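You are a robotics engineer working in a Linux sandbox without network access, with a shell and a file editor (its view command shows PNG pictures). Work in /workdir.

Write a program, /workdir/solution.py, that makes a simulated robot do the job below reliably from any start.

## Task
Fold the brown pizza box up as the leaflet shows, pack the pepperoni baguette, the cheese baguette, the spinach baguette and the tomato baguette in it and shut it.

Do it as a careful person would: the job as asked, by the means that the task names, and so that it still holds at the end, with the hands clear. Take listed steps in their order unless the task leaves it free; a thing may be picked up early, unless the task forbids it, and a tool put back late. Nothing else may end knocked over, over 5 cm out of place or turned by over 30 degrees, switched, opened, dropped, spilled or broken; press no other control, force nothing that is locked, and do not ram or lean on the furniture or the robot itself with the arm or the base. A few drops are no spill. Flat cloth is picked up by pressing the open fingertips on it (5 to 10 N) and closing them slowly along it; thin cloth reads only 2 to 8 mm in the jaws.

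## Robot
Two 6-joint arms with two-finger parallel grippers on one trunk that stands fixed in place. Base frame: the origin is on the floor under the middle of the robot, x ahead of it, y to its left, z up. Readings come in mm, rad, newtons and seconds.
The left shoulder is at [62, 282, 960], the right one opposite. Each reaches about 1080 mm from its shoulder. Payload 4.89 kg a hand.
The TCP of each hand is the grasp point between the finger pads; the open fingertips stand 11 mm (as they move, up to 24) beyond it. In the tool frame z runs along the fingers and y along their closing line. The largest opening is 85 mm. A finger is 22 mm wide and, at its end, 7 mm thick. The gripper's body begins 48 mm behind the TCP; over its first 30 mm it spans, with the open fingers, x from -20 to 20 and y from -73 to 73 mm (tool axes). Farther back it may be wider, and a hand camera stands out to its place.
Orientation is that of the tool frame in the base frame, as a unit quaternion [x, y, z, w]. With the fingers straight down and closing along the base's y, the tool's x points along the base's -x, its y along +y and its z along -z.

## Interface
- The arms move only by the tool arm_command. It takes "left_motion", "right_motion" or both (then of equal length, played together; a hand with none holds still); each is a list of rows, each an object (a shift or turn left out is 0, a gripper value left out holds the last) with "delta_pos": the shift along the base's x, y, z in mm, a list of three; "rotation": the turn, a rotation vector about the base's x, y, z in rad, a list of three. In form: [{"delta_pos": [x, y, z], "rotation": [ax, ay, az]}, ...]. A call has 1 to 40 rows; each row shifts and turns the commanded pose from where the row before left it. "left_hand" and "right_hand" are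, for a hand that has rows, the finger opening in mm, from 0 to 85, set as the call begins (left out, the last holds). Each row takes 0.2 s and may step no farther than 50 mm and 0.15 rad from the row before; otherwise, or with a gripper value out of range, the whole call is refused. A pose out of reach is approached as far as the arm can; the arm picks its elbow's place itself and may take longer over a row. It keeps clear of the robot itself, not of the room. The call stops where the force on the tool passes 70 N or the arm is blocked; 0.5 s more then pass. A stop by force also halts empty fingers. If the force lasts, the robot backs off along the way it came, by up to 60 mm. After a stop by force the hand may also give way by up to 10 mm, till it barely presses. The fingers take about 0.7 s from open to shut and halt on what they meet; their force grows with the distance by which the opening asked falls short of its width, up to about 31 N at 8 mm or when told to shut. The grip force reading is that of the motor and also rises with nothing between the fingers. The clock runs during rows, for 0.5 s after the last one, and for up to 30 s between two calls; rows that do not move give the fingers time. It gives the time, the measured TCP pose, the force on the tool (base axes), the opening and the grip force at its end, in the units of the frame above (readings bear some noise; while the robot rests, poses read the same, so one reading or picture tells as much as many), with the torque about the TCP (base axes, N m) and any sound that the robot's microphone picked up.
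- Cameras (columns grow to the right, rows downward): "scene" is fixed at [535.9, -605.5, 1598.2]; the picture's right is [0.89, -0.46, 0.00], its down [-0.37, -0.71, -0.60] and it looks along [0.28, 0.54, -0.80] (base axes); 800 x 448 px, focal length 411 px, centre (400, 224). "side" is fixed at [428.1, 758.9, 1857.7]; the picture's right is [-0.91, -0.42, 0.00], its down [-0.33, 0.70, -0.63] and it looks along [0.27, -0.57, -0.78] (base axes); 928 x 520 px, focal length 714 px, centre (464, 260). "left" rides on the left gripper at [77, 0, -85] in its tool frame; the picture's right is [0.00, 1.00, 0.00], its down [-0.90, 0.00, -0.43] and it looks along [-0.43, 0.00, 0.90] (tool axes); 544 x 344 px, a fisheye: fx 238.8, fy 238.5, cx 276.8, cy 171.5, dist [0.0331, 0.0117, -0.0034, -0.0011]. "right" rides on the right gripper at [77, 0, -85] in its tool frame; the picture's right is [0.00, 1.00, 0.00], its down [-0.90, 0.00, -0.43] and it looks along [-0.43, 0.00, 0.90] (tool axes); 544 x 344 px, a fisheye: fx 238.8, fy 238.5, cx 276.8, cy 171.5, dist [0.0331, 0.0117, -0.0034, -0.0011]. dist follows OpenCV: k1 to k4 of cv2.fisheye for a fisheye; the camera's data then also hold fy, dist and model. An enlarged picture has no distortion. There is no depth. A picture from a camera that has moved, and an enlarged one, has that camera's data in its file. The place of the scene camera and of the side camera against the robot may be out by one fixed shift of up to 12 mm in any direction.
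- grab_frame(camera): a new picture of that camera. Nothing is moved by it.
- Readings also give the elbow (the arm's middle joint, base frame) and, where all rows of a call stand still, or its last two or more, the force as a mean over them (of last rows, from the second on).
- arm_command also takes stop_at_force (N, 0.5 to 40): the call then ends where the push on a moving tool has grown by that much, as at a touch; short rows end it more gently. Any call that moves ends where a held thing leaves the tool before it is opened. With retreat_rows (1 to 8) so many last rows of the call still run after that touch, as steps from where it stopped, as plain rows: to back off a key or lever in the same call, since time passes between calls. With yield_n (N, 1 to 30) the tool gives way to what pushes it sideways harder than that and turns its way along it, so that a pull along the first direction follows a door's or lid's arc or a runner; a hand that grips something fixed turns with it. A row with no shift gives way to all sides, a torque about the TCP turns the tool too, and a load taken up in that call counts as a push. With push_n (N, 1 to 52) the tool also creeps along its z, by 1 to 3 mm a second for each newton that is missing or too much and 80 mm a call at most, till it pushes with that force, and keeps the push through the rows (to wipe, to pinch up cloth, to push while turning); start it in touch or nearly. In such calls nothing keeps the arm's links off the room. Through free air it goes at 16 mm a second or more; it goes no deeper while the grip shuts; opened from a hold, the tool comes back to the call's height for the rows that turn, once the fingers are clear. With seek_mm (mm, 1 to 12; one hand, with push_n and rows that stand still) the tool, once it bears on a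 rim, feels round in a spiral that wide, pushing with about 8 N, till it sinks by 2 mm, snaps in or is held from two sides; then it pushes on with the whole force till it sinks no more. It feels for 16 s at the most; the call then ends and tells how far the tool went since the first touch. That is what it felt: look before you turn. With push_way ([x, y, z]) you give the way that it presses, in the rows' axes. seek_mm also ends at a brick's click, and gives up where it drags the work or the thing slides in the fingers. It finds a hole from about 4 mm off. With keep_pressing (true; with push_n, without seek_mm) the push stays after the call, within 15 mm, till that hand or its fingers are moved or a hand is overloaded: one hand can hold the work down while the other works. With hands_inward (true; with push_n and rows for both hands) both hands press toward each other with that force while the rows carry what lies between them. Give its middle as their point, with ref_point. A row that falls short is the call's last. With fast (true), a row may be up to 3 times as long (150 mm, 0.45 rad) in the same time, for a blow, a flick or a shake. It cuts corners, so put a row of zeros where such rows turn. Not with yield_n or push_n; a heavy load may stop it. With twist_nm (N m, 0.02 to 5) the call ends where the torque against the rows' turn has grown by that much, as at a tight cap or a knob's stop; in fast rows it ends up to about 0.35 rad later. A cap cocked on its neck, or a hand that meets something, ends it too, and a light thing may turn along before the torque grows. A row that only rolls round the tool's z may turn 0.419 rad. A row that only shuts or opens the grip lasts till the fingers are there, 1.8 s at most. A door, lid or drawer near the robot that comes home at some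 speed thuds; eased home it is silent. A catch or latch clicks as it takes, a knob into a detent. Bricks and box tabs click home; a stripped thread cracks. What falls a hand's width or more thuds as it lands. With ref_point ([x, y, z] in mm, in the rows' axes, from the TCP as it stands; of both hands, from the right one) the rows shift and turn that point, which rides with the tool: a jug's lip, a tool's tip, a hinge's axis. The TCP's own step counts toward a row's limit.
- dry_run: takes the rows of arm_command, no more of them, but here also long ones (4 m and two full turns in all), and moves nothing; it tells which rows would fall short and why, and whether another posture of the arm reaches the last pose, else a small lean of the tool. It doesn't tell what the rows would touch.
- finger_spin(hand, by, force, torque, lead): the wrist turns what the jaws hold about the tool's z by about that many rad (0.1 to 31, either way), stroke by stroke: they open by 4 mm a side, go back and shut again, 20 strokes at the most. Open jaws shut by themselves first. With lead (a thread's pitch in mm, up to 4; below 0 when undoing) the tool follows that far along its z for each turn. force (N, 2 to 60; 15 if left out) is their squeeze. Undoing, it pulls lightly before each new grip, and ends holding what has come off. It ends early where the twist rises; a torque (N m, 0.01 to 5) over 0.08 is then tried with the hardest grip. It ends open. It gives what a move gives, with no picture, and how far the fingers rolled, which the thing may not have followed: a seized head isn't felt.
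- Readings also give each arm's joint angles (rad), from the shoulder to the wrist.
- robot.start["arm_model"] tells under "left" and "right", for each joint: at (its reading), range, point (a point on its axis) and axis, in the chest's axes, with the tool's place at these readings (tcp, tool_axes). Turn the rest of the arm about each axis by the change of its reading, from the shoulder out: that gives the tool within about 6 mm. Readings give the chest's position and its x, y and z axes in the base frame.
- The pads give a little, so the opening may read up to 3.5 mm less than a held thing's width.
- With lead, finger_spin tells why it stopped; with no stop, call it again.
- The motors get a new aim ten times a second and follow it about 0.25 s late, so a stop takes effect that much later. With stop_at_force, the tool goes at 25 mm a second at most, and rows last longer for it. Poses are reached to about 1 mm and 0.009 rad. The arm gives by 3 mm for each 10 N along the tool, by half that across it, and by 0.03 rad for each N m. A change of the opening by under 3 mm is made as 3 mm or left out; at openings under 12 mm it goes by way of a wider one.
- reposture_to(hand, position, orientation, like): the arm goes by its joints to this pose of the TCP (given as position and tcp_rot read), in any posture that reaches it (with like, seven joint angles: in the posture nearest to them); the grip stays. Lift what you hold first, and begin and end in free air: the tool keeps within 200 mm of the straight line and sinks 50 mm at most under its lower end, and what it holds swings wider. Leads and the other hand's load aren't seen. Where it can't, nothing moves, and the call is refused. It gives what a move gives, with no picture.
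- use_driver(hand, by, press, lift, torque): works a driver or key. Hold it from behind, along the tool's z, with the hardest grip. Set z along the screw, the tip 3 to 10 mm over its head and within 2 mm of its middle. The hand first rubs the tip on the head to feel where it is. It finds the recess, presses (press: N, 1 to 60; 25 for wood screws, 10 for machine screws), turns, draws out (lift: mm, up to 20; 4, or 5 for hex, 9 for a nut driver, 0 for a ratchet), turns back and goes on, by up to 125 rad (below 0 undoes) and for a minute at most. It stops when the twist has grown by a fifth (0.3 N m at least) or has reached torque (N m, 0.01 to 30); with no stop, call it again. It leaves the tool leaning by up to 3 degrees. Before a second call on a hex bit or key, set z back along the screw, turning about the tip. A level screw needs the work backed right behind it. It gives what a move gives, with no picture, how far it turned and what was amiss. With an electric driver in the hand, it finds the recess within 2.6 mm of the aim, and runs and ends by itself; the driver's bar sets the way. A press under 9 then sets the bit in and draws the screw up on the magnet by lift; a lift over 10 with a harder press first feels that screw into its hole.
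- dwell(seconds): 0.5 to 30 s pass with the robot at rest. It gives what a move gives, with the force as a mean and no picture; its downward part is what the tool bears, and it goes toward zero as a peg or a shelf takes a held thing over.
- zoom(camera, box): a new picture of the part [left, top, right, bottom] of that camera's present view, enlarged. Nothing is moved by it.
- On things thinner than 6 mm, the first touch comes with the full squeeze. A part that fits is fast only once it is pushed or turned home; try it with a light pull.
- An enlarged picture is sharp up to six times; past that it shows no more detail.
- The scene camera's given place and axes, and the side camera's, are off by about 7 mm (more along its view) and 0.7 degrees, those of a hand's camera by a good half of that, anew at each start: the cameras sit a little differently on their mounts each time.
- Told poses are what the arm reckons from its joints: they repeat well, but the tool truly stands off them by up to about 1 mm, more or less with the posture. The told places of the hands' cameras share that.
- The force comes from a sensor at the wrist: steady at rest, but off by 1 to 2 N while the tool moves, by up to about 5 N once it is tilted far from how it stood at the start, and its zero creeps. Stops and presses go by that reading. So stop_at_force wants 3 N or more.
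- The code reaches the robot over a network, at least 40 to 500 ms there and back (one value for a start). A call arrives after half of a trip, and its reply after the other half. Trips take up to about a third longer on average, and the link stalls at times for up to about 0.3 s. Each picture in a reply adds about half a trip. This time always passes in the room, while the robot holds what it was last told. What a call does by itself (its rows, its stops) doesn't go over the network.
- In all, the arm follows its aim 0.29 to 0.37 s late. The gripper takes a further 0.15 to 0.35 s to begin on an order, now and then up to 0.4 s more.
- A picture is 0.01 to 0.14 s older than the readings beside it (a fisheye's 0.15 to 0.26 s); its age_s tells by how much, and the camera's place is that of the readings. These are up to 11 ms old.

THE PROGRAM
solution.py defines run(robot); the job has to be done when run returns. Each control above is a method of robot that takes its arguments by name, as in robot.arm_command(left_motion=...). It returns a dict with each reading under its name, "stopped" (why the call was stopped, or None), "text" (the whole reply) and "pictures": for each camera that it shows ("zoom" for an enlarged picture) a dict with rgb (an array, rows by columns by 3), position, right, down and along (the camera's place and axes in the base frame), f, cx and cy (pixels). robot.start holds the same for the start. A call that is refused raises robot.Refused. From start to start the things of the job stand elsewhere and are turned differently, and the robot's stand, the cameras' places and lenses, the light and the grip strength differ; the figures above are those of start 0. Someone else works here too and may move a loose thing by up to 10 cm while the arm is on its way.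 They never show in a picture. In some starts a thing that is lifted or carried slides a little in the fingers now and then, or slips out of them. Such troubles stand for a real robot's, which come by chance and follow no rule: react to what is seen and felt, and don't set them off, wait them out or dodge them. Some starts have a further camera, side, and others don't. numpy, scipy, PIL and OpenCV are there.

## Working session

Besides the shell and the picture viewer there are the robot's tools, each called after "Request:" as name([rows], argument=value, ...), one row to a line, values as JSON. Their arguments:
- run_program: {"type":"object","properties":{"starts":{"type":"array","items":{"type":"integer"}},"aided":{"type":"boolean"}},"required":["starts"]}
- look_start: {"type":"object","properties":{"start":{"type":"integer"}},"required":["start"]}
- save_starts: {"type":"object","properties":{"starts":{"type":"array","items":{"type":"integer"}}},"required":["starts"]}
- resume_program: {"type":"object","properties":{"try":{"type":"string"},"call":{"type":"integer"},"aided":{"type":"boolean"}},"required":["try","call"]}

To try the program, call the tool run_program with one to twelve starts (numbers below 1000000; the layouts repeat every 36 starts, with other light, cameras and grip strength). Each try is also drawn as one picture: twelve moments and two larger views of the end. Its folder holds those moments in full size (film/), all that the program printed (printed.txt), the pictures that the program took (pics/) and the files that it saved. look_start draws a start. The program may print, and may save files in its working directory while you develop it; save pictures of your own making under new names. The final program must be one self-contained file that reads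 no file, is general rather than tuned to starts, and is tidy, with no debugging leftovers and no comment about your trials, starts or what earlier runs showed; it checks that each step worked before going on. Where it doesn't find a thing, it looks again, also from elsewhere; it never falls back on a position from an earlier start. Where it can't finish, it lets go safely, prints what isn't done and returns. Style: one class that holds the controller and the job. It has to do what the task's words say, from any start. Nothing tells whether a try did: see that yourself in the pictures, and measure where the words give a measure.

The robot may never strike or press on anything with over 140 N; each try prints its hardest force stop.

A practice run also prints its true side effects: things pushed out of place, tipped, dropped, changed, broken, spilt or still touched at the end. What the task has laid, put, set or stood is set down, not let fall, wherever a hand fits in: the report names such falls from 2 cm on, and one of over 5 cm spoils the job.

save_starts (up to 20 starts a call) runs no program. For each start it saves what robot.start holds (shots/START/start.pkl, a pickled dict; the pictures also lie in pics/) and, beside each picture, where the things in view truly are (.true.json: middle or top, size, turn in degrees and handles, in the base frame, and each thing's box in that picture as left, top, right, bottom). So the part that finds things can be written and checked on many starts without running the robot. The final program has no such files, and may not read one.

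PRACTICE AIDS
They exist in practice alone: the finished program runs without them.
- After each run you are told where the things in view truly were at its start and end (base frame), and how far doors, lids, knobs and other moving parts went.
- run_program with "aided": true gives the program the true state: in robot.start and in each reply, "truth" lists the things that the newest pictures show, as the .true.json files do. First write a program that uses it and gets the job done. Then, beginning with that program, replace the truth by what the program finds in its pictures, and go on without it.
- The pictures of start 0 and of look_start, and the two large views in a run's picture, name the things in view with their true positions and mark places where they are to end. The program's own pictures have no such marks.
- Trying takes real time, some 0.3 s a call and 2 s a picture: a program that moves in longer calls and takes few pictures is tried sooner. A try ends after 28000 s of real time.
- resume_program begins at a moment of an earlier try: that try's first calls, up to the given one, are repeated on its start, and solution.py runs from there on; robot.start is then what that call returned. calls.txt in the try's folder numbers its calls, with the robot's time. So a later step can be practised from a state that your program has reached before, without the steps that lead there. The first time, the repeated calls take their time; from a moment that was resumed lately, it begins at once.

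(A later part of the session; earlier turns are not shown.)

View /workdir/v/a.png

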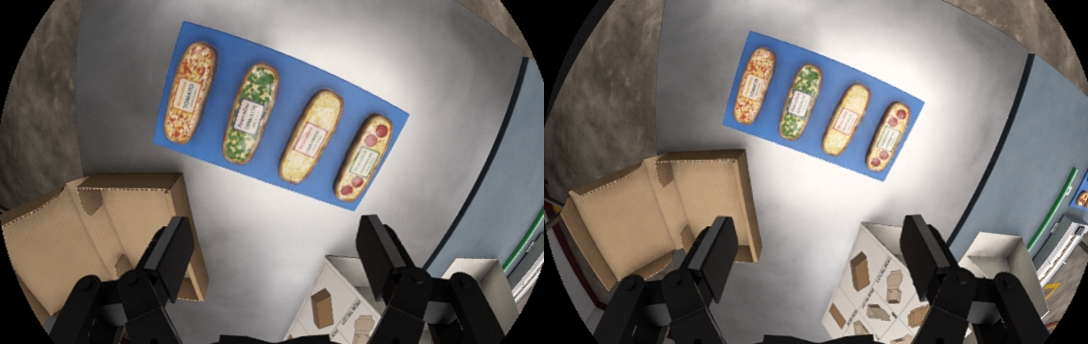

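```bash
cd /workdir && ls && wc -l src/*.py && cat src/a_head.py src/b_motion.py
```

```text
an.sh
build.py
c1.py
dev.py
e1.py
e10.py
e11.py
e12.py
e13.py
e13b.py
e14.py
e15.py
e16.py
e17.py
e18.py
e2.py
e3.py
e4.py
e5.py
e6.py
e7.py
e8.py
e9.py
ed.py
geo.py
hd9.py
lg.sh
lib0.py
maps.py
mont.py
off.py
p1.py
pics
rect.py
runs
rv.py
s1.py
sh.sh
shots
solution.py
src
start0
summ.py
t1.py
t10.py
t11.py
t12.py
t13.py
t14.py
t15.py
t16.py
t17.py
t18.py
t2.py
t3.py
t4.py
t5.py
t6.py
t7.py
t8.py
t9.py
v
  162 src/a_head.py
  155 src/b_motion.py
  167 src/c_vision.py
  111 src/d_scene.py
   99 src/e_plan.py
  135 src/f_paths.py
  372 src/g_fold.py
  154 src/h_pack.py
   21 src/y_job.py
    2 src/z_run.py
 1378 total
"""Fold the pizza box as the leaflet shows, pack the four baguettes in it and shut it.

Lengths are in mm and angles in degrees.  The box frame has its origin under the middle of the
box's base, Y toward the front wall and Z up.  A pose is a pair (TCP position, rotation matrix).
"""
import contextlib
import itertools
import re

import cv2
import numpy as np
from scipy.ndimage import distance_transform_edt
from scipy.optimize import least_squares
from scipy.spatial import cKDTree
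from scipy.spatial.transform import Rotation

EX, EY, UP = np.eye(3)
HANDS = ('left', 'right')
OTHER = {'left': 'right', 'right': 'left'}
SIDE = {'left': 1, 'right': -1}
TABLE = 740.0
BOARD_TOP = 8.0
GRID = np.stack(np.meshgrid(np.arange(250, 1260, 4.0), np.arange(-850, 700, 4.0), TABLE, indexing='ij'), -1)[:, :, 0]
ROOM_CORNER, ROOM_CELL, ROOM_CELLS = (200, -900, TABLE), 10.0, (125, 170, 60)
# Balls that cover a hand (middles in the tool frame), the radii of these and of the arm's, and a margin that is ample.
HAND_BALLS = ((0, 28, 5), (0, -28, 5), (0, 35, -50), (0, -35, -50), (77, 0, -85), (0, 0, -150))
RADII = np.array([22, 22, 42, 42, 30, 48, 62, 60, 62, 48, 48, 48, 62, 66, 60])
AMPLE = 25

# The blank: parent panel, a point of the crease, the way the panel lies from it, its outline.
CARD = 3.0
PANELS = {
    'base': (None, None, None, [(-119, -86.5), (119, -86.5), (119, 86.5), (-119, 86.5)]),
    'front': ('base', (0, 86.5), (0, 1), [(-120.5, 86.5), (120.5, 86.5), (120.5, 139.5), (-120.5, 139.5)]),
    'top': ('front', (0, 139.5), (0, 1), [(-116.2, 139.5), (116.2, 139.5), (116.2, 146.2), (-116.2, 146.2)]),
    'inner': ('top', (0, 146.2), (0, 1), [(-116.2, 146.2), (116.2, 146.2), (113.3, 196.5), (-113.3, 196.5)]),
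    'back': ('base', (0, -86.5), (0, -1), [(-120.5, -86.5), (120.5, -86.5), (120.5, -139.7), (-120.5, -139.7)]),
    'lid': ('back', (0, -139.7), (0, -1), [(-115, -139.7), (115, -139.7), (115, -303), (-115, -303)]),
    'flap': ('lid', (0, -303), (0, -1), [(-110, -303), (110, -303), (99.6, -346), (-99.6, -346)]),
}
for _x in (-1, 1):
    PANELS['side', _x] = ('base', (119 * _x, 0), (_x, 0),
                          [(x * _x, y) for x, y in ((119, -83.3), (172, -83.3), (172, 83.3), (119, 83.3))])
    PANELS['wing', _x] = ('lid', (114.6 * _x, 0), (_x, 0),
                          [(x * _x, y) for x, y in ((114.6, -145), (130, -151.5), (146, -168), (160, -193.6), (160, -277), (114.6, -295))])
    PANELS['tab', _x] = ('inner', (0, 196.5), (0, 1), [(x * _x, y) for x, y in ((49, 196.5), (84, 196.5), (83, 200), (50, 200))])
    for _y in (-1, 1):
        PANELS['ear', _x, _y] = (('side', _x), (0, 83.2 * _y), (0, _y),
                                 [(x * _x, y * _y) for x, y in ((122.5, 83.2), (170, 83.2), (170, 122), (160, 142.6), (122.5, 142.6))])
LOCKED = {'front': 89.5, 'top': 81, 'inner': 99, ('side', 1): 89, ('side', -1): 89, ('ear', 1, 1): 89, ('ear', -1, 1): 89}
SHUT = {'back': 88, 'lid': 92, 'flap': 87}

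# Each baguette, where across the box it is set down, and where it is then pushed to.
PACKING = (('pepperoni', -55, -80), ('cheese', 55, 80), ('spinach', -8, -33), ('tomato', 23.5, 23.5))
# Grips on a baguette, for ever longer reach: how far from its middle, the leans along and across it, and a skew.
GRIPS = ((0, 0, 0, 0), (15, 15, 0, 0), (20, 25, 0, 0), (20, 20, 10, 0), (28, 30, 10, 0), (30, 35, 10, 15), (30, 35, 10, 28))


def vec(*values):
    return np.array(values, float)


def unit(v):
    return v / np.linalg.norm(v, axis=-1, keepdims=True)


def cos(degrees):
    return np.cos(np.radians(degrees))


def sin(degrees):
    return np.sin(np.radians(degrees))


def turn(axis, degrees):
    return Rotation.from_rotvec(np.radians(degrees) * np.asarray(axis, float)).as_matrix()


def tool_axes(fingers, camera_side):
    """The rotation of a tool whose fingers point one way and whose camera stands toward the other."""
    z = unit(fingers)
    x = unit(camera_side - z * (camera_side @ z))
    return np.column_stack([x, np.cross(z, x), z])


def leaning(toward, degrees, camera_side):
    """The rotation of a tool that points down, with its wrist leaning toward one side."""
    return tool_axes(-UP * cos(degrees) - unit(toward) * sin(degrees), camera_side)


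def fingertip(opening=0, side=0):
    """In the tool frame: the end of the pad on that side, or the spot between both ends."""
    return vec(0, side * opening / 2, np.interp(opening, (0, 20, 48, 70, 85), (24.5, 24, 21, 16, 11)))


def pad_toward(way, axes, opening):
    """In the tool frame: the end of the pad that stands toward the given way."""
    return fingertip(opening, np.sign(axes[:, 1] @ way))


def tool_pose(point, axes, tip=fingertip()):
    """The pose that puts a spot of the tool at a point."""
    return np.asarray(point, float) - axes @ tip, axes


def shifted(pose, shift):
    return pose[0] + shift, pose[1]


def box_frame(place):
    """Origin and axes of a box that stands at place = (x, y, yaw)."""
    return vec(place[0], place[1], TABLE), turn(UP, place[2])


def panel_frames(folds):
    """For each panel, the rotation and shift that take the flat blank's middle plane into the box frame."""
    frames = {'base': (np.eye(3), UP * CARD / 2)}
    for name, (parent, crease, way, _) in PANELS.items():
        if parent:
            rot, shift = frames[parent]
            fold, crease = turn((way[1], -way[0], 0), folds.get(name, 0)), vec(*crease, 0)
            frames[name] = rot @ fold, shift + rot @ (crease - fold @ crease)
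    return frames


def panel_corners(folds):
    """For each panel, its corners in the box frame."""
    return [np.array([(*corner, 0) for corner in PANELS[name][3]], float) @ rot.T + shift for name, (rot, shift) in panel_frames(folds).items()]


def project(cam, points):
    """Pixels at which a fisheye camera shows the points."""
    d = (points - cam['position']) @ cam['axes']
    r = np.hypot(d[..., 0], d[..., 1]) + 1e-9
    t = np.arctan2(r, d[..., 2])
    bent = t * np.polyval([*cam['dist'][::-1], 1], t * t)
    return cam['centre'] + cam['focal'] * d[..., :2] * (bent / r)[..., None]


def rays(cam, pixels):
    """Unit directions, in the base frame, in which a fisheye camera sees the pixels."""
    flat = (pixels - cam['centre']) / cam['focal']
    bent = t = np.linalg.norm(flat, axis=-1, keepdims=True) + 1e-9
    for _ in range(6):
        t = bent / np.polyval([*cam['dist'][::-1], 1], t * t)
    return np.concatenate([flat / bent * np.sin(t), np.cos(t)], -1) @ cam['axes'].T


def sample(image, cam, points):
    """The image's values where the points show; NaN off the picture."""
    pixels = project(cam, points).astype(np.float32)
    return cv2.remap(image, pixels[..., 0], pixels[..., 1], cv2.INTER_LINEAR, borderValue=(np.nan,) * 4)


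class Unfinished(Exception):
    """A step could not be completed."""


class Blocked(Unfinished):
    """A hand met something hard or could not get to its aim."""


class PizzaBoxJob:
    """The controller of the two arms, and the job."""

    def __init__(self, robot):
        self.robot, self.reply = robot, robot.start
        self.aim = {hand: self.pose(hand) for hand in HANDS}
        self.base = {hand: np.add(robot.start['chest position'], robot.start['arm_model'][hand]['point'][0]) for hand in HANDS}
        self.cast, self.mount = {}, {hand: np.zeros(7) for hand in HANDS}
        self.place, self.folds, self.fixed = None, {}, set()
        self.outcomes, self.stint = [{}], None
        self.clicks, self.packed = 0, []
        self.edge, self.board, self.obstacles, self.room = None, None, None, None

    # ------------------------------------------------------------------ moving the arms

    def note(self, reply):
        self.reply = reply
        self.clicks += sum(line.count('click') for line in reply['text'].split('\n') if 'heard' in line)

    def pose(self, hand):
        return vec(*self.reply[hand + '_position']), Rotation.from_quat(self.reply[hand + '_tcp_rot']).as_matrix()

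    def world(self, pose):
        origin, axes = box_frame(self.place)
        return origin + axes @ pose[0], axes @ pose[1]

    def local(self, pose):
        origin, axes = box_frame(self.place)
        return (pose[0] - origin) @ axes, axes.T @ pose[1]

    def spot(self, hand, tip):
        """Where a spot of the tool is, in the box frame."""
        position, axes = self.local(self.pose(hand))
        return position + axes @ tip

    def force(self, hand):
        """The force on the tool, in the box's axes."""
        return vec(*self.reply[hand + '_force']) @ box_frame(self.place)[1]

    def opening(self, hand):
        return self.reply[hand + '_opening']

    def wait(self, seconds):
        self.note(self.robot.dwell(seconds=seconds))

    @staticmethod
    def subdivide(start, path, step):
        """The poses and rows of short steps along a path."""
        track = []
        for position, rot in path:
            shift, swing = position - start[0], Rotation.from_matrix(rot @ start[1].T).as_rotvec()
            count = int(max(np.linalg.norm(shift) / step, np.linalg.norm(swing) / 0.13)) + 1
            row = {'delta_pos': (shift / count).tolist(), 'rotation': (swing / count).tolist()}
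            track += [((start[0] + share * shift, Rotation.from_rotvec(share * swing).as_matrix() @ start[1]), row)
                      for share in np.arange(1, count + 1) / count]
            start = position, rot
        return track

    def drive(self, paths, openings=None, step=40, rest=2, **options):
        """Move the hands together along their paths (base frame); False where a touch ended that as asked."""
        options.update({hand + '_hand': float(width) for hand, width in (openings or {}).items() if width is not None})
        paths = {hand: list(path) or [self.aim[hand]] for hand, path in paths.items()}
        for _ in range(20):
            tracks = {hand: self.subdivide(self.aim[hand], path, step) for hand, path in paths.items()}
            length = max(map(len, tracks.values())) + rest
            for track in tracks.values():
                track += [(track[-1][0], {'delta_pos': [0, 0, 0]})] * (length - len(track))
            self.note(self.robot.arm_command(**{hand + '_motion': [row for _, row in track[:40]] for hand, track in tracks.items()}, **options))
            stopped, done = self.reply['stopped'], min(length, 40)
            for hand, track in tracks.items():
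                goal, reached = track[done - 1][0], self.pose(hand)
                short = f'{hand} hand out of reach' in self.reply['text']
                self.aim[hand] = reached if stopped or short or 'push_n' in options else goal
                if short and (np.linalg.norm(reached[0] - goal[0]) > 12 or np.abs(reached[1] - goal[1]).max() > 0.1):
                    raise Blocked(f'the {hand} hand fell short of its aim')
            if stopped and 'held thing' in stopped:
                done = int(re.search(r'row (\d+)', stopped + ' row 1')[1]) - 1
            elif stopped and 'stop_at_force' in options:
                return False
            elif stopped:
                raise Blocked(stopped)
            elif done == length:
                return True
            paths = {hand: [pose for pose, _ in track[done:max(length - rest, done + 1)]] for hand, track in tracks.items()}
        raise Blocked('the hands keep being stopped')

    def follow(self, hand, path, opening=None, **options):
        """Move one hand along a path in the box frame."""
        return self.drive({hand: [self.world(pose) for pose in path]}, {hand: opening}, **options)

    def grip(self, hand, opening):
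        """Set the fingers, and tell where they halted."""
        self.follow(hand, [], opening, rest=5)
        return self.opening(hand)

    def wrist(self, hand, position, fingers):
        """The wrist's centre, the axis that the wrist rolls from, and the normal of the arm's plane."""
        centre = position - 242 * fingers
        out = centre - self.base[hand]
        heading = np.arctan2(out[..., 1], out[..., 0]) + SIDE[hand] * np.arcsin(134 / np.maximum(np.hypot(out[..., 0], out[..., 1]), 135))
        across = np.stack([-np.sin(heading), np.cos(heading), 0 * heading], -1)
        return centre, -unit(np.cross(fingers, across)), across

    def roll(self, hand, position, rot):
        zero = self.wrist(hand, position, rot[..., 2])[1]
        return np.degrees(np.arctan2((np.cross(zero, rot[..., 0]) * rot[..., 2]).sum(-1), (zero * rot[..., 0]).sum(-1)))

    def glide(self, hand, start, goal):
        """A straight path (base frame) on which the wrist rolls the way that its joint allows."""
        rolls = [self.roll(hand, *pose) for pose in (start, goal)]
        swing = abs(rolls[1] - rolls[0]) + np.degrees(np.arccos(np.clip(start[1][:, 2] @ goal[1][:, 2], -1, 1)))
        path = []
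        for share in np.linspace(0, 1, int(max(np.linalg.norm(goal[0] - start[0]) / 38, swing / 6.5)) + 2)[1:]:
            position, fingers = start[0] + share * (goal[0] - start[0]), unit(start[1][:, 2] * (1 - share) + goal[1][:, 2] * share)
            zero = self.wrist(hand, position, fingers)[1]
            path.append((position, tool_axes(fingers, turn(fingers, rolls[0] + share * (rolls[1] - rolls[0])) @ zero)))
        return path

    def route(self, hand, goal):
        """A path (base frame) through free air: straight, or by the detour that keeps best clear of the other arm."""
        start = self.aim[hand]
        straight = self.glide(hand, start, goal)
        paths = [straight]
        for share, way, lift in itertools.product((0.5, 0.15, 0.85), (0 * EX, EY * SIDE[hand], -EX, EX), (0, 110)):
            via = shifted(straight[int(share * len(straight))], 140 * way + lift * UP)
            paths.append(self.glide(hand, start, via) + self.glide(hand, via, goal))
        others = self.balls(OTHER[hand], *self.aim[OTHER[hand]])[None]
        lacks = [np.maximum(12 - self.margin(hand, *map(np.array, zip(*path)), others), 0) for path in paths]
        return paths[np.argmin([(lack ** 2).sum() + 5 * len(lack) for lack in lacks])]

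    def fly(self, hand, goal, opening=None, rest=2):
        """Go through free air to a pose in the box frame."""
        self.drive({hand: self.route(hand, self.world(goal))}, {hand: opening}, rest=rest)
        if rest >= 2:
            self.aim[hand] = self.pose(hand)

    def rise(self, hand, height):
        """Lift the TCP straight up to a height over the table."""
        position, rot = self.aim[hand]
        if position[2] < TABLE + height:
            self.drive({hand: [(vec(position[0], position[1], TABLE + height), rot)]}, rest=0)

    def park(self, hand):
        """Take a hand up and out of the other's way."""
        goal = vec(450, 400 if hand == 'left' else -540, 1080), tool_axes(-UP, -EX)
        if np.linalg.norm(self.aim[hand][0] - goal[0]) > 10:
            self.rise(hand, 300 if hand == 'right' and 'back' in self.folds else 130)
            self.drive({hand: self.route(hand, goal)})

    def look(self, hand, load=()):
        """A new view from a hand, blind where that hand or its load (corners in the tool frame) hides the scene."""
        view = self.develop(hand, self.robot.grab_frame(camera=hand)['pictures'][hand])
        self.hide_hand(view, self.pose(hand), self.opening(hand), load)
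        return view
```

```bash
cd /workdir && cat src/d_scene.py src/e_plan.py
```

```text
    # ------------------------------------------------------------------ seeing the table and what stands on it

    def table_map(self, view, image, height=0):
        """An image of the view, laid flat on a level plane over the table."""
        return sample(image, self.camera(view), GRID + UP * height)

    def find_table_edge(self, views):
        """The table's near edge: the unit vector into the table, and the edge's offset along it."""
        origin, axes = box_frame(self.place)
        local = (GRID - origin) @ axes
        covered = (np.abs(local[..., 0]) < 195) & (np.abs(local[..., 1] + 73) < 295)
        slopes = np.array([np.gradient(cv2.GaussianBlur(self.table_map(v, np.log(v['grey'] + 6)), (5, 5), 1.3)) for v in views])
        slope = np.ma.median(np.ma.masked_invalid(slopes), axis=0).filled(0)
        keep = ~covered & (np.isfinite(slopes[:, 0]).sum(0) >= 2)
        spots, slope = GRID[keep] - origin, slope[:, keep].T
        best = (0, None, None)
        for angle in np.arange(-75, 75.1, 0.5):
            inward = vec(cos(angle), sin(angle), 0)
            votes = np.clip(slope @ inward[:2] - np.abs(slope @ vec(inward[1], -inward[0])), 0, 0.08)
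            totals, ticks = np.histogram(spots @ inward, np.arange(-450, -60, 2.0), weights=votes)
            totals = np.convolve(totals, [1, 2, 3, 3, 2, 1], 'same')
            if totals.max() > best[0]:
                best = totals.max(), inward, ticks[totals.argmax()] + origin @ inward
        if best[0] < 15:
            raise Unfinished('the table edge was not found')
        return best[1:]

    def find_board(self, views):
        """The corners of the blue board that lies nearest to the robot, or None."""
        blue = np.fmax.reduce([self.table_map(v, v['log'][..., 2] - v['log'][..., 0], BOARD_TOP) for v in views]) > 0.8
        blue = cv2.morphologyEx(blue.astype(np.uint8), cv2.MORPH_CLOSE, np.ones((5, 5)))
        count, labels = cv2.connectedComponents(blue)
        boards = []
        for label in range(1, count):
            shape = cv2.minAreaRect(GRID[labels == label][:, :2].astype(np.float32))
            if 130 < min(shape[1]) < 230 and 250 < max(shape[1]) < 400:
                boards.append(np.column_stack([cv2.boxPoints(shape), np.full(4, TABLE + BOARD_TOP)]))
        return min(boards, key=lambda corners: np.linalg.norm(corners.mean(0)[:2]), default=None)

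    def find_obstacles(self, first, second):
        """Points of the tall things on the table, by matching two views of one camera."""
        old, new = (view['grey'].astype(np.uint8) for view in (first, second))
        clear = cv2.erode(np.isfinite(first['card']).astype(np.uint8), np.ones((3, 3)))
        marks = cv2.goodFeaturesToTrack(old, 900, 0.01, 4, mask=clear)
        eyes = [self.camera(view) for view in (first, second)]
        ways = rays(eyes[0], marks[:, 0])
        guess = project(eyes[1], eyes[0]['position'] + 650 * ways).astype(np.float32)[:, None]
        track = dict(winSize=(11, 11), maxLevel=2, flags=cv2.OPTFLOW_USE_INITIAL_FLOW)
        there = cv2.calcOpticalFlowPyrLK(old, new, marks, guess.copy(), **track)[0]
        back = cv2.calcOpticalFlowPyrLK(new, old, there, there + marks - guess, **track)[0]
        others, base = rays(eyes[1], there[:, 0]), eyes[1]['position'] - eyes[0]['position']
        normal = np.cross(ways, others)
        depth = (np.cross(base, others) * normal).sum(1) / ((normal ** 2).sum(1) + 1e-12)
        points = eyes[0]['position'] + depth[:, None] * ways
        sound = (np.linalg.norm(back - marks, axis=2)[:, 0] < 0.4) & (np.linalg.norm(project(eyes[1], points) - there[:, 0], axis=1) < 0.7)
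        inward, offset = self.edge
        points = points[sound & (depth > 250) & (depth < 1200) & (points @ inward > offset + 250)
                        & (points[:, 2] > TABLE + 45) & (points[:, 2] < TABLE + 320)]
        return points[cKDTree(points).query(points, 4)[0][:, -1] < 45] if len(points) > 4 else points[:0]

    def food(self, view, grid):
        """How much each point of a level grid looks like a baguette: warm, on the board but not blue, or in the box but unlike card."""
        log, cam = view['log'], self.camera(view)
        food, redness = np.clip((log[..., :2].max(2) - log[..., 2]) / 0.12 - 0.8, 0, 1), log[..., 0] - log[..., 1]
        box = self.covered(view, self.place, self.folds)
        food[cv2.dilate(box, np.ones((9, 9))) > 0] = 0
        inside = (cv2.erode(box, np.ones((7, 7))) > 0) & ~view['hidden']
        if inside.any():
            off = redness[inside] - np.median(redness[inside])
            food[inside] = np.clip(np.maximum(-off - 0.04, off - 0.15) / 0.05, 0, 1)
        food, blueness = (sample(np.where(view['hidden'], np.nan, image), cam, grid) for image in (food, log[..., 2] - log[..., 0]))
        blue = (blueness > 0.7) & (np.linalg.norm(grid - self.board.mean(0), axis=2) < 190)
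        blue = cv2.morphologyEx(np.uint8(blue), cv2.MORPH_OPEN, np.ones((3, 3)))
        if blue.any():
            board = cv2.erode(cv2.fillConvexPoly(blue, cv2.convexHull(cv2.findNonZero(blue)), 1), np.ones((7, 7)))
            food = np.fmax(food, board * np.clip((0.35 - blueness) / 0.3, 0, 1))
        food = np.nan_to_num(food)
        for outline in cv2.findContours(cv2.morphologyEx(np.uint8(food > 0.3), cv2.MORPH_CLOSE, np.ones((3, 3))), cv2.RETR_LIST,
                                        cv2.CHAIN_APPROX_SIMPLE)[0]:
            if 0 < cv2.contourArea(outline, True) < 1500:
                cv2.fillPoly(food, [outline], 1)
        return food

    def find_baguettes(self, view, around, span):
        """The level baguettes about a point, at its height: the middle, the way along, and a score for each topping."""
        ticks, steps = np.arange(-span, span + 1, 2.0), np.arange(-80, 81, 2.0)
        grid = around + ticks[:, None, None] * EX + ticks[:, None] * EY
        food = self.food(view, grid) * (grid @ self.edge[0] > self.edge[1] - 40)

        def outside(points, way):
            return np.hypot(np.maximum(np.abs(points @ way) - 46, 0), np.maximum(np.abs(points @ np.cross(UP, way)) - 4, 0)) - 19

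        ways, kernels, found = [vec(cos(angle), sin(angle), 0) for angle in range(0, 180, 3)], [], []
        for way in ways:
            distance = outside(steps[:, None, None] * EX + steps[:, None] * EY, way)
            body, ring = np.clip(-distance / 2, 0, 1), np.clip(np.minimum(distance, 10 - distance) / 2, 0, 1)
            kernels.append(body / body.sum() - ring / ring.sum())
        for _ in range(7):
            scores = np.array([cv2.filter2D(food, -1, kernel, borderType=cv2.BORDER_CONSTANT) for kernel in kernels])
            if scores.max() < 0.45:
                break
            angle, *cell = np.unravel_index(scores.argmax(), scores.shape)
            middle, way = grid[tuple(cell)], ways[angle]
            food[outside(grid - middle, way) < 3] = 0
            top = sample(view['log'], self.camera(view), middle + 6 * UP + np.arange(-56, 57, 2.0)[:, None, None] * way
                         + np.arange(-12, 13, 2.0)[:, None] * np.cross(UP, way))
            redness = np.nan_to_num(top[..., 0] - top[..., 1])
            red, green = cv2.blur(redness, (5, 5)).max(), -np.percentile(redness, 15)
            if green > -0.06:
                found.append((middle, way, {'pepperoni': 2 * red, 'tomato': red, 'cheese': 0, 'spinach': 4 * green}))
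        return found
    # ------------------------------------------------------------------ finding room to work

    def map_room(self):
        """Tabulate the distance to the board and to the tall things, whose lower parts are carried on to the table."""
        low = self.obstacles[self.obstacles[:, 2] < TABLE + 130]
        feet = low - (low[:, 2:] - TABLE) * (UP + 0.4 * self.edge[0])
        a, b, _, d = self.board
        board = [a + (b - a) * u + (d - a) * v for u in np.linspace(0, 1, 30) for v in np.linspace(0, 1, 30)]
        self.room = []
        for points in (np.vstack([self.obstacles, feet, (low + feet) / 2]), np.array(board)):
            free = np.ones(ROOM_CELLS, bool)
            free[self.cells(points)] = False
            self.room.append(distance_transform_edt(free) * ROOM_CELL)
        self.room = np.minimum(self.room[0] - 20, self.room[1] + 5)

    @staticmethod
    def cells(points):
        index = np.clip(np.rint((points - ROOM_CORNER) / ROOM_CELL).astype(int), 0, np.array(ROOM_CELLS) - 1)
        return index[..., 0], index[..., 1], index[..., 2]

    def balls(self, hand, position, rot):
        """For poses in the base frame: the middles of the balls that cover the hand, its wrist and its arm."""
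        centre, zero, across = self.wrist(hand, position, rot[..., 2])
        knuckle, aside = centre + 100 * zero, SIDE[hand] * 134 * across
        out = knuckle + aside - self.base[hand]
        span = np.linalg.norm(out, axis=-1, keepdims=True)
        along = (425 ** 2 - 392 ** 2 + span ** 2) / (2 * span)
        upper = (along * out + np.sqrt(np.maximum(425 ** 2 - along ** 2, 0)) * np.cross(out, across)) / span
        arm = [out + share * (upper - out) for share in (0, 0.25, 0.5, 0.75, 1)] + [upper - aside, 0.7 * upper - aside]
        return np.stack([position + rot @ spot for spot in HAND_BALLS] + [centre, knuckle] + [self.base[hand] + spot for spot in arm], -2)

    def margin(self, hand, position, rot, others=None):
        """How far poses stay from the ends of the arm's reach, from the things around and from the other arm's balls."""
        balls, count = self.balls(hand, position, rot), len(HAND_BALLS)
        stretch = np.linalg.norm(balls[:, count + 2] - self.base[hand], axis=1)
        limits = [1.5 * (817 - stretch), stretch - 180, np.linalg.norm((balls[:, count] - self.base[hand])[:, :2], axis=1) - 295,
                  3 * (172 - np.abs(self.roll(hand, position, rot))), (self.room[self.cells(balls)] - RADII).min(1)]
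        if others is not None:
            squares = (balls ** 2).sum(2)[:, :, None] + (others ** 2).sum(2)[:, None] - 2 * balls @ others.transpose(0, 2, 1)
            gaps = np.sqrt(np.abs(squares)) - RADII - RADII[:, None]
            gaps[:, count:, count:] -= 46
            gaps[:, :count, :count] = AMPLE
            limits.append(gaps.min((1, 2)))
        return np.min(limits, axis=0)

    @staticmethod
    def placed(pose, places):
        """A pose in the box frame as poses in the base frame, for several places of the box."""
        axes = Rotation.from_euler('z', places[:, 2:], degrees=True).as_matrix()
        return np.column_stack([places[:, :2], np.full(len(places), TABLE)]) + axes @ pose[0], axes @ pose[1]

    def ease(self, hand, ways, places, beside=None, ample=AMPLE, cost=0.5):
        """The least margin for each way (a list of poses) and place of the box, with the other hand in the pose beside."""
        others = beside and self.balls(OTHER[hand], *self.placed(beside, places))
        margins = [np.min([self.margin(hand, *self.placed(pose, places), others) for pose in way], axis=0) for way in ways]
        return np.minimum(margins, ample) - cost * np.arange(len(ways))[:, None]

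    def easiest(self, hand, ways):
        """The way to take: the first that leaves ample margin, else the one that leaves most."""
        return ways[self.ease(hand, ways, self.place[None], self.local(self.aim[OTHER[hand]])).argmax()]

    def comfort(self, stint, places):
        """The least margin for each way of holding the box and each place, while the other hand does its tasks."""
        holder, holds, tasks = stint
        return np.array([np.min([own] + [self.ease(OTHER[holder], ways, places, hold[-1]).max(0) for ways in tasks], axis=0)
                         for hold, own in zip(holds, self.ease(holder, holds, places))])

    def choose_place(self, stint, carrier, chores, bother):
        """The place near the present one that best suits a stint, and chores that one hand does alone."""
        ticks = np.arange(-275, 276, 25.0)
        places = self.place + np.array(list(itertools.product(ticks, ticks, np.arange(-112, 113, 7.0))))
        places = places[(places[:, 2] > -95) & (places[:, 2] < 60) | (places == self.place).all(1)]

        def spread(points, where):
            origins, axes = self.placed((np.zeros(3), np.eye(3)), where)
            return origins[:, None] + points @ axes.transpose(0, 2, 1)

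        def journey():
            return [self.place + share * (places - self.place) for share in np.linspace(0, 1, 6)]

        inward, offset = self.edge
        borne = [(x, y, 0) for x in (-119, 119) for y in (-86, 86)] + ([] if 'back' in self.folds else [(40, -220, 0)])
        overhang = (-5 if 'flap' in self.folds else 10 if self.fixed else 40) + 8 * (places == self.place).all(1)
        places = places[(spread(np.array(borne, float), places) @ inward).min(1) > offset - overhang]
        rim = np.maximum(np.vstack([self.rim(self.folds, 40)[0], *panel_corners(self.folds)]), (-np.inf, -np.inf, BOARD_TOP))
        gaps = [self.room[self.cells(spread(rim, where))].min(1) for where in journey()]
        keep = np.min(gaps, axis=0) >= np.minimum(gaps[0], AMPLE)
        places, score = places[keep], np.minimum(gaps[-1][keep], AMPLE)
        if not len(places):
            raise Unfinished('there is no room to work on the box')
        change = places - self.place
        effort = 0.03 * np.linalg.norm(change[:, :2], axis=1) + 0.08 * np.abs(change[:, 2]) + bother * change.any(1)
        for hand, ways in [stint[:2], *((OTHER[stint[0]], ways) for ways in stint[2]), *chores]:
            score = np.minimum(score, self.ease(hand, ways, places).max(0))
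            places, score, effort = (values[score > score.max() - 45] for values in (places, score, effort))
        carrying = np.min([self.ease(carrier, self.carry_ways(carrier), where) for where in journey()], axis=0).max(0)
        score = np.minimum(score, np.where(effort > 0, 4 * carrying + 20, AMPLE))
        return places[(np.minimum(score, self.comfort(stint, places).max(0)) - effort).argmax()]
```

```bash
cd /workdir && cat src/g_fold.py
```

```text
    # ------------------------------------------------------------------ keeping track of the box

    def survey(self):
        """Find the blank, the table's edge, the board and what stands behind them."""
        def views_from(x, y, z, lean):
            goals = {hand: (vec(x, SIDE[hand] * y, z), leaning(-EX, lean, -EX)) for hand in HANDS}
            self.drive({hand: self.glide(hand, self.aim[hand], goals[hand]) for hand in HANDS}, dict.fromkeys(HANDS, 85), rest=3)
            return [self.look(hand) for hand in HANDS]

        views = views_from(520, 280, 1120, 10)
        for x, y, z, lean in ((600, 200, 1100, 10), (640, 380, 1150, 15), (480, 180, 1180, 15)):
            views += views_from(x, y, z, lean)
            guesses = self.search_box(views[-2:], vec(x + 160, -100, 0), {}, 340, range(-72, 73, 6))
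            self.place, _, share = max((self.fit_box(views, guess, {}, (16, 10, 6)) for guess in guesses), key=lambda fit: fit[2])
            self.board = self.find_board(views)
            if share > 0.25 and self.board is not None:
                break
        else:
            raise Unfinished('the blank and the board were not both found')
        self.edge = self.find_table_edge(views)
        pairs = zip(views_from(630, 200, 1110, 40), views_from(630, 255, 1110, 40))
        self.obstacles = np.vstack([self.find_obstacles(*pair) for pair in pairs])
        self.map_room()

    def locate(self, hand, earlier=(), load=()):
        """Bring the box's place and folds up to date, trying each outcome of the last step; tell how far it had moved."""
        for span in (130, 170, 200):
            views = [self.look(hand, load), *earlier]
            starts = [(self.place, outcome) for outcome in self.outcomes]
            for search in (False, True):
                if search:
                    starts += [(place, outcome) for outcome in self.outcomes
                               for place in self.search_box(views[:1], self.place, {**self.folds, **outcome}, span, range(-30, 31, 6))]
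                fits = [(*self.fit_box(views, place, {**self.folds, **outcome}, doubtful=outcome), outcome is not self.outcomes[0])
                        for place, outcome in starts]
                if max(fit[2] for fit in fits) > 0.65:
                    break
            fits = [fit for fit in fits if fit[2] > 0.4]
            if fits:
                before, self.outcomes = self.place, [{}]
                self.place, self.folds = min(fits, key=lambda fit: sum(self.mismatch(view, *fit[:2]) for view in views) + 120 * fit[3])[:2]
                return np.linalg.norm((self.place - before) * (1, 1, 3))
            position, rot = self.aim[hand]
            self.drive({hand: [(position + 40 * unit(self.base[hand] - position) + 70 * UP, rot)]}, rest=3)
        raise Unfinished('the box was lost from sight')

    def hover(self, hand, pose, opening=None, load=()):
        """Bring the hand to a pose over the box, and keep to that pose if the box proves to lie elsewhere."""
        for _ in range(4):
            self.fly(hand, pose, opening, rest=3)
            if self.locate(hand, load=load) < 12:
                return

    def overlook(self, hand, point, camera_side=-EX, opening=None):
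        """Hold the hand over a point, leaning toward its shoulder as far as its reach asks."""
        foot = vec(point[0], point[1], 0)
        home = (self.local((self.base[hand], np.eye(3)))[0] - foot) * (1, 1, 0)
        ways = [[tool_pose(foot - point[2] * axes[:, 2] / cos(lean), axes)]
                for lean in (0, 7, 14, 21, 28, 35) for axes in [leaning(home, lean, camera_side)]]
        self.fly(hand, self.easiest(hand, ways)[0], opening, rest=3)

    def calibrate_hands(self):
        """Let each hand view the flat blank with its camera turned three ways."""
        views = []
        for hand, y in (('right', -130), ('left', 20)):
            self.park(OTHER[hand])
            for angle, height in ((-80, 220), (0, 150), (80, 220)):
                self.overlook(hand, (-20, y + 0.9 * angle, height), turn(UP, angle) @ -EX, 85)
                views.append(self.look(hand))
                if self.fit_box(views[-1:], self.place, {}, (16, 10, 6))[2] < 0.25:
                    self.locate(hand)
                    views = views[-1:]
        self.calibrate(views)

    # ------------------------------------------------------------------ holding and shifting the box

    def make_room(self, stint, chores=()):
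        """If need be, carry the box by a wall to where the arms can best do a stint and some chores."""
        hand = 'left' if self.fixed else 'right'
        ways = self.carry_ways(hand)
        for bother in (8, 18, 25):
            goal = self.choose_place(stint, hand, chores, bother)
            if (goal == self.place).all():
                return
            self.park(OTHER[hand])
            self.rise(hand, 150)
            above, astride = ways[self.ease(hand, ways, np.linspace(self.place, goal, 6)).min(1).argmax()]
            self.hover(hand, above, 40)
            self.follow(hand, [astride], rest=0)
            if self.grip(hand, 0) < 14:
                places = np.linspace(self.place, goal, int(np.linalg.norm((goal - self.place) * (1, 1, 3)) / 12) + 2)
                self.drive({hand: zip(*self.placed(shifted(astride, UP / 2), places))})
                self.place = goal
            self.grip(hand, 40)
            self.follow(hand, [above], rest=0)
            self.overlook(hand, (-30, 0, 190))
            self.locate(hand)

    def set_up(self, stint):
        """Bring the box within reach, and press its base onto the table until that hand is next moved."""
        hand, ways, _ = stint
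        self.stint = None
        self.rise(hand, 130)
        self.park(OTHER[hand])
        if self.folds.get(('side', -1), 0) > 70:
            self.make_room(stint)
            self.park(OTHER[hand])
        above, near, through = ways[self.comfort(stint, self.place[None]).argmax()]
        self.hover(hand, above, 50)
        self.follow(hand, [near], rest=0)
        self.follow(hand, [through], step=5, rest=0, stop_at_force=4)
        self.follow(hand, [], rest=5, push_n=30 if self.fixed else 40, push_way=[0, 0, -1], keep_pressing=True)
        if self.force(hand)[2] < 18 or abs(self.spot(hand, fingertip(50))[2] - 3) > 12:
            raise Blocked('the box could not be held down')
        self.stint = stint

    def persist(self, stint, what, step, *args):
        """Do a step, which tells whether it worked, up to three times, with the box held down if there is a stint."""
        for _ in range(3):
            try:
                if stint is not None and stint is not self.stint:
                    self.set_up(stint)
                if step(*args):
                    return
            except Blocked:
                self.let_go()
        raise Unfinished(what)

    def let_go(self):
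        """Ease the fingers off whatever they hold, and lift both hands clear; the one that holds the box down goes last."""
        holder, self.stint = self.stint and self.stint[0], None
        for hand in sorted(HANDS, key=lambda hand: hand == holder):
            self.aim[hand] = self.pose(hand)
            with contextlib.suppress(Blocked):
                if hand != holder:
                    self.grip(hand, min(self.opening(hand) + 25, 85))
                    self.drive({hand: [shifted(self.aim[hand], -55 * self.aim[hand][1][:, 2])]}, rest=0)
                self.rise(hand, 130)

    # ------------------------------------------------------------------ folding

    def feel_edge(self, hand, pose, out, tip, push):
        """Set the pad down beside a flat edge and press on that; tell how far off the edge is, and the pad's preload."""
        self.follow(hand, [shifted(pose, 6 * out + 7.5 * UP)], rest=3)
        idle = self.force(hand) @ out
        self.follow(hand, [shifted(pose, 6 * out - 3.5 * UP)], step=2, rest=0, stop_at_force=3)
        edge = pose[0] + pose[1] @ tip
        shift = -3 * out + UP * max(self.spot(hand, tip)[2] - edge[2], -2)
        for _ in range(5):
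            self.follow(hand, [shifted(pose, shift)], step=3)
            missing = push - (self.force(hand) @ out - idle)
            if missing < 0.15 * push:
                preload = (self.spot(hand, tip) - edge - shift) @ out
                return shift + preload * out, preload
            shift -= out * min(3, missing / 2.2)
        raise Blocked('the edge of the card was not felt')

    def fold_side(self, x):
        """Ease a side's edge up with a pad's friction, then push it well over so that it stays upright."""
        name, shift, preload = ('side', x), np.zeros(3), 4
        self.hover('right', shifted(self.side_pose(x, 0, -6), 110 * UP), 85)
        self.outcomes = [{name: angle, ('ear', x, 1): -angle / 7, ('ear', x, -1): -angle / 7} for angle in (86, 45, 0)]

        def stroke(poses, rest=2):
            self.follow('right', [shifted(self.side_pose(x, *pose), shift) for pose in poses], rest=rest)

        if self.folds.get(name, 0) < 10:
            shift, preload = self.feel_edge('right', self.side_pose(x, 0), x * EX, self.lifter(x * EX, -EY, 85)[1], 14)
            stroke([(angle, preload) for angle in np.linspace(3, 30, 9)])
            stroke([(30, -3), (0, -4)], 0)
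        else:
            stroke([(0, -6)], 0)
        stroke([(a, np.interp(a, (10, 20, 50), (0, preload, 1)), min(12, 0.69 * a)) for a in np.linspace(10, 90, 17)])
        stroke([(angle, 0, 12) for angle in np.linspace(95, 152, 10)])
        self.wait(8)
        stroke([(angle, 0, 12) for angle in (152, 137, 122, 106, 91, 70)] + [(60, -8, 12)], 0)
        self.rise('right', 130)
        self.overlook('right', (x * 60, -20, 130), -EY)
        self.locate('right')
        return self.folds[name] > 70

    def fold_ear(self, hand, x, y):
        """Push an ear round with the shut fingers, well past square."""
        name, path = ('ear', x, y), self.easiest(hand, self.ear_ways(x, y))
        self.hover(hand, path[0], 0)
        self.outcomes = [{name: angle} for angle in (80, 20, -10)]
        self.follow(hand, path[1:2])
        if self.follow(hand, path[1:22], stop_at_force=10):
            self.wait(6)
            self.follow(hand, path[22:], rest=0)
        self.rise(hand, 115)
        self.overlook(hand, (x * 40, y * 70, 120), y * EY)
        self.locate(hand)
        return self.folds[name] > 50

    def raise_front(self):
        """Ease the front wall's far edge up with a pad's friction, then curl the wall over the ears."""
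        self.hover('left', shifted(self.front_pose(0, 116), 110 * UP), 50)
        self.outcomes = [{'front': angle, 'top': angle} for angle in (42, 15, 0)]
        shift, preload = np.zeros(3), 4

        def stroke(poses, rest=2):
            self.follow('left', [shifted(self.front_pose(*pose), shift) for pose in poses], rest=rest)

        def curl(angles):
            return [(a, np.interp(a, (0, 22, 45, 70, 90, 110, 122), (110 - preload, 108 - preload, 97, 89, 83, 78, 74))) for a in angles]

        if self.folds.get('front', 0) < 10:
            shift, preload = self.feel_edge('left', self.front_pose(0, 110), EY, self.lifter(EY, -EX, 50)[1], 14)
            stroke(curl(np.linspace(3, 30, 11)), 8)
            stroke([(27, 108), (15, 113)], 0)
        stroke([(0, 115)])
        stroke(curl(np.linspace(0, 105, 28)), 0)
        with contextlib.suppress(Blocked):
            stroke(curl(np.linspace(109, 122, 4)))
        self.wait(5)
        stroke([(110, 82), (95, 90), (80, 110), (64, 145)], 0)
        self.overlook('left', (0, 110, 140))
        self.locate('left')
        return self.folds['front'] + self.folds['top'] > 50

    def lock_front(self):
        """Roll the inner wall down over the ears, then pinch and rock the double wall until its tabs click home."""
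        self.clicks, self.outcomes = 0, [{'front': 55, 'top': 50, 'inner': 50}, {'front': 42, 'top': 42, 'inner': 0}, LOCKED]
        self.fly('left', self.roll_in_pose(178, 125, 20, 58), 58)
        self.follow('left', [self.roll_in_pose(178, 62, 20, 58)])
        self.follow('left', [self.roll_in_pose(*pose, 58) for pose in
                             ((158, 70, 25), (140, 80, 30), (118, 87, 30), (95, 90, 30), (68, 86, 30))], step=8, rest=0)
        for pose in ((56, 74, 27, 50), (62, 62, 22, 36), (67, 52, 15, 24), (68, 42, 10, 21),
                     (64, 30, 6, 27), (58, 17, 3, 34), (68, 13, 0, 23), (76, 11, 0, 12)):
            self.follow('left', [self.roll_in_pose(*pose)], pose[3], step=6)
        self.grip('left', 0)
        y = 81
        for _ in range(9):
            for lean in (6, 12, 5, 0) if self.opening('left') > 14.5 else (7, 2, -2):
                self.follow('left', [tool_pose((0, y, 25), leaning(EY, lean, -EX), vec(0, 0, 14))])
                y = np.clip(y + np.clip((self.force('left')[1] + 4) / 8, -1, 1), 76, 88)
            locked = self.clicks > 0 and self.opening('left') < 11
            if locked:
                break
        self.grip('left', 30)
        self.rise('left', 150)
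        if locked:
            self.folds.update(LOCKED)
            self.fixed, self.outcomes = set(self.folds), [{}]
        return locked

    def check_lid(self):
        """Look at the raised lid from above its face and from above its edge; tell the angles of back wall and lid."""
        self.rise('right', 300)
        self.overlook('right', (0, -130, 290), -EX, 85)
        first = self.look('right')
        self.overlook('right', (0, -270, 300))
        self.outcomes = [{'back': self.folds.get('back', 0), 'lid': self.folds.get('lid', 0), **outcome} for outcome in self.outcomes]
        self.locate('right', [first])
        return self.folds['back'], self.folds['lid']

    def scoop_lid(self, flat):
        """Ease the lid's far end up if it lies flat, and slip a pad under it to lift it between the fingers."""
        def end(lid, short=0):
            crease, along, _ = self.lid_frame(0.55 * lid, lid)
            return crease + (205.9 - short) * along

        axes, tip = self.lifter(-EY, -EX, 85)
        if flat:
            shift, preload = self.feel_edge('right', tool_pose(end(0) - 1.5 * UP, axes, tip), -EY, tip, 9)
            self.follow('right', [tool_pose(end(lid, preload) - 1.5 * UP + shift, axes, tip) for lid in np.linspace(0, 21, 14)], rest=6)
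            self.follow('right', [tool_pose((0, -365, 120), axes, tip)])
        tip = pad_toward(-EY, axes, 60)
        self.follow('right', [tool_pose((0, y, z), leaning(-EY, 35, -EX), tip) for y, z in ((-352, 60), (-352, 6))], 60)
        self.follow('right', [tool_pose((0, -333, 6), leaning(-EY, 35, -EX), tip)])
        self.follow('right', [tool_pose(end(lid) + 24 * axes[:, 2], axes, tip)
                              for lid in np.linspace(6, 18, 6) for axes in [leaning(-EY, 35 + 0.8 * lid, -EX)]])
        self.follow('right', [self.flap_pose(13, 22, 3)], 0, rest=6)

    def raise_lid(self):
        """Pinch the lid's far end and pull it over so that the back wall is creased; slowly while that meets the ears."""
        back, lid = self.check_lid() if 'back' in self.folds else (0, 0)
        if back + lid < 30:
            self.hover('right', tool_pose((0, -352, 130), *self.lifter(-EY, -EX, 85)), 85)
        self.outcomes = [{'back': back, 'lid': lid} for back, lid in ((40, 12), (20, 12), (2, 8), (0, 0))]
        if back + lid < 30:
            self.scoop_lid(back + lid < 3)
        else:
            self.fly('right', self.flap_pose(back, lid, 0, -50), 76, rest=0)
            self.follow('right', [self.flap_pose(back, lid)])
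            self.grip('right', 0)
        if self.opening('right') > 1.5:
            self.follow('right', [self.flap_pose(angle, 22) for angle in (*np.arange(max(back, 16), 55, 1.5), *np.linspace(57, 91, 11))])
            self.wait(6)
            self.follow('right', [self.flap_pose(*angles) for angles in np.linspace((88, 22), (55, 12), 7)])
            self.grip('right', 70)
            self.follow('right', [self.flap_pose(55, 12, 0, -30)], rest=0)
        return self.check_lid()[0] > 28

    def fold_wing(self, x):
        """Roll a wing in between the fingers, then squeeze it onto the lid so that it stays square."""
        name, (back, lid) = ('wing', x), self.check_lid()
        start, ahead = min(self.folds.get(name, 0), 64), max(58, back + lid - 5)
        self.outcomes = [{name: angle} for angle in (90, 55, 0)]

        def fork(poses, opening=None, rest=2):
            self.follow('right', [self.fork_pose(x, pose[0], lid, *pose[1:]) for pose in poses], opening, rest=rest)

        def squeeze(poses, rest=2):
            self.follow('right', [self.squeeze_pose(x, *pose) for pose in poses], poses[-1][4], rest=rest)

        if start < 40:
            self.fly('right', self.fork_pose(x, back, lid, start, 250), 76, rest=0)
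            fork([(back, start)], rest=0)
            fork([(back + 4, start), (back + 8, start)], 0, 5)
            fork([(back + 8, wing) for wing in np.linspace(start + 8, 115, 16)])
            self.wait(3)
            fork([(back + 8, wing) for wing in np.linspace(108, 64, 6)] + [(back + 2, 64)], rest=0)
            self.grip('right', 36)
            fork([(back + 2, 64, 230)], rest=0)
        self.fly('right', self.squeeze_pose(x, back - 12, lid, 15, 140, 64, 30, 100), 64, rest=0)
        squeeze([(back - 12, lid, 15, 140, 64, 30)])
        squeeze([(*angles, 15, 140, 64, 30) for angles in np.linspace((back - 2, lid), (ahead, 11), 3)])
        squeeze([(ahead, 11, 13, 138, 54, 35), (ahead, 11, 12, 136, 44, 40)])
        squeeze([(ahead, 11, inset, 135, 44, swing) for inset, swing in np.linspace((15, 43), (30, 52), 4)])
        squeeze([(ahead, 11, inset, height, 33, swing) for inset, height, swing in np.linspace((30, 134, 58), (50, 128, 90), 7)])
        squeeze([(ahead, 11, 50, 128, 23, 90)], 4)
        self.wait(7)
        squeeze([(ahead, 11, 50, 128, 76, 90)], 4)
        squeeze([(back, lid, 30, 128, 76, 90), (back, lid, 30, 128, 76, 90, 110)], 0)
        self.check_lid()
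        return self.folds[name] > 75

    def fold_flap(self):
        """Pinch the flap and roll it in."""
        (back, lid), start = self.check_lid(), self.folds.get('flap', 0)
        self.outcomes = [{'flap': angle} for angle in (55, 25, 0)]
        self.fly('right', self.flap_pose(back, lid, start, -50), 76, rest=0)
        self.follow('right', [self.flap_pose(back, lid, start)])
        if self.grip('right', 0) > 1.5:
            self.follow('right', [self.flap_pose(back, lid, flap) for flap in np.linspace(start + 8, 96, 13)])
            self.wait(5)
            self.follow('right', [self.flap_pose(back, lid, flap) for flap in np.linspace(90, 55, 6)])
            start = 55
        self.grip('right', 45)
        self.follow('right', [self.flap_pose(back, lid, start, -40)], rest=0)
        self.check_lid()
        return self.folds['flap'] > 38

    def fold_sides(self):
        """Step 2 of the leaflet.  The first side gives a grip by which to bring the rest within reach."""
        for x in (-1, 1):
            self.persist(self.side_stint(x), 'a side is not folded up', self.fold_side, x)

    def fold_ears(self):
        """Step 3 of the leaflet."""
        for y, hand, stint in ((-1, 'right', self.stint or self.side_stint(1)), (1, 'left', self.front_stint())):
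            for x in (-y, y):
                self.persist(stint, 'an ear is not folded in', self.fold_ear, hand, x, y)

    def fold_front(self):
        """Steps 4 and 5 of the leaflet."""
        stint = self.stint or self.front_stint()
        self.persist(stint, 'the front wall is not folded up', self.raise_front)
        self.persist(stint, 'the inner wall is not locked', self.lock_front)

    def fold_back(self):
        """Step 6 of the leaflet."""
        self.persist(self.back_stint(), 'the back wall is not folded up', self.raise_lid)

    def fold_lid(self):
        """Step 7 of the leaflet."""
        for x in (-1, 1):
            self.persist(self.wing_stint(x), 'a wing of the lid is not folded in', self.fold_wing, x)
        self.persist(self.flap_stint(), 'the flap of the lid is not folded in', self.fold_flap)
```

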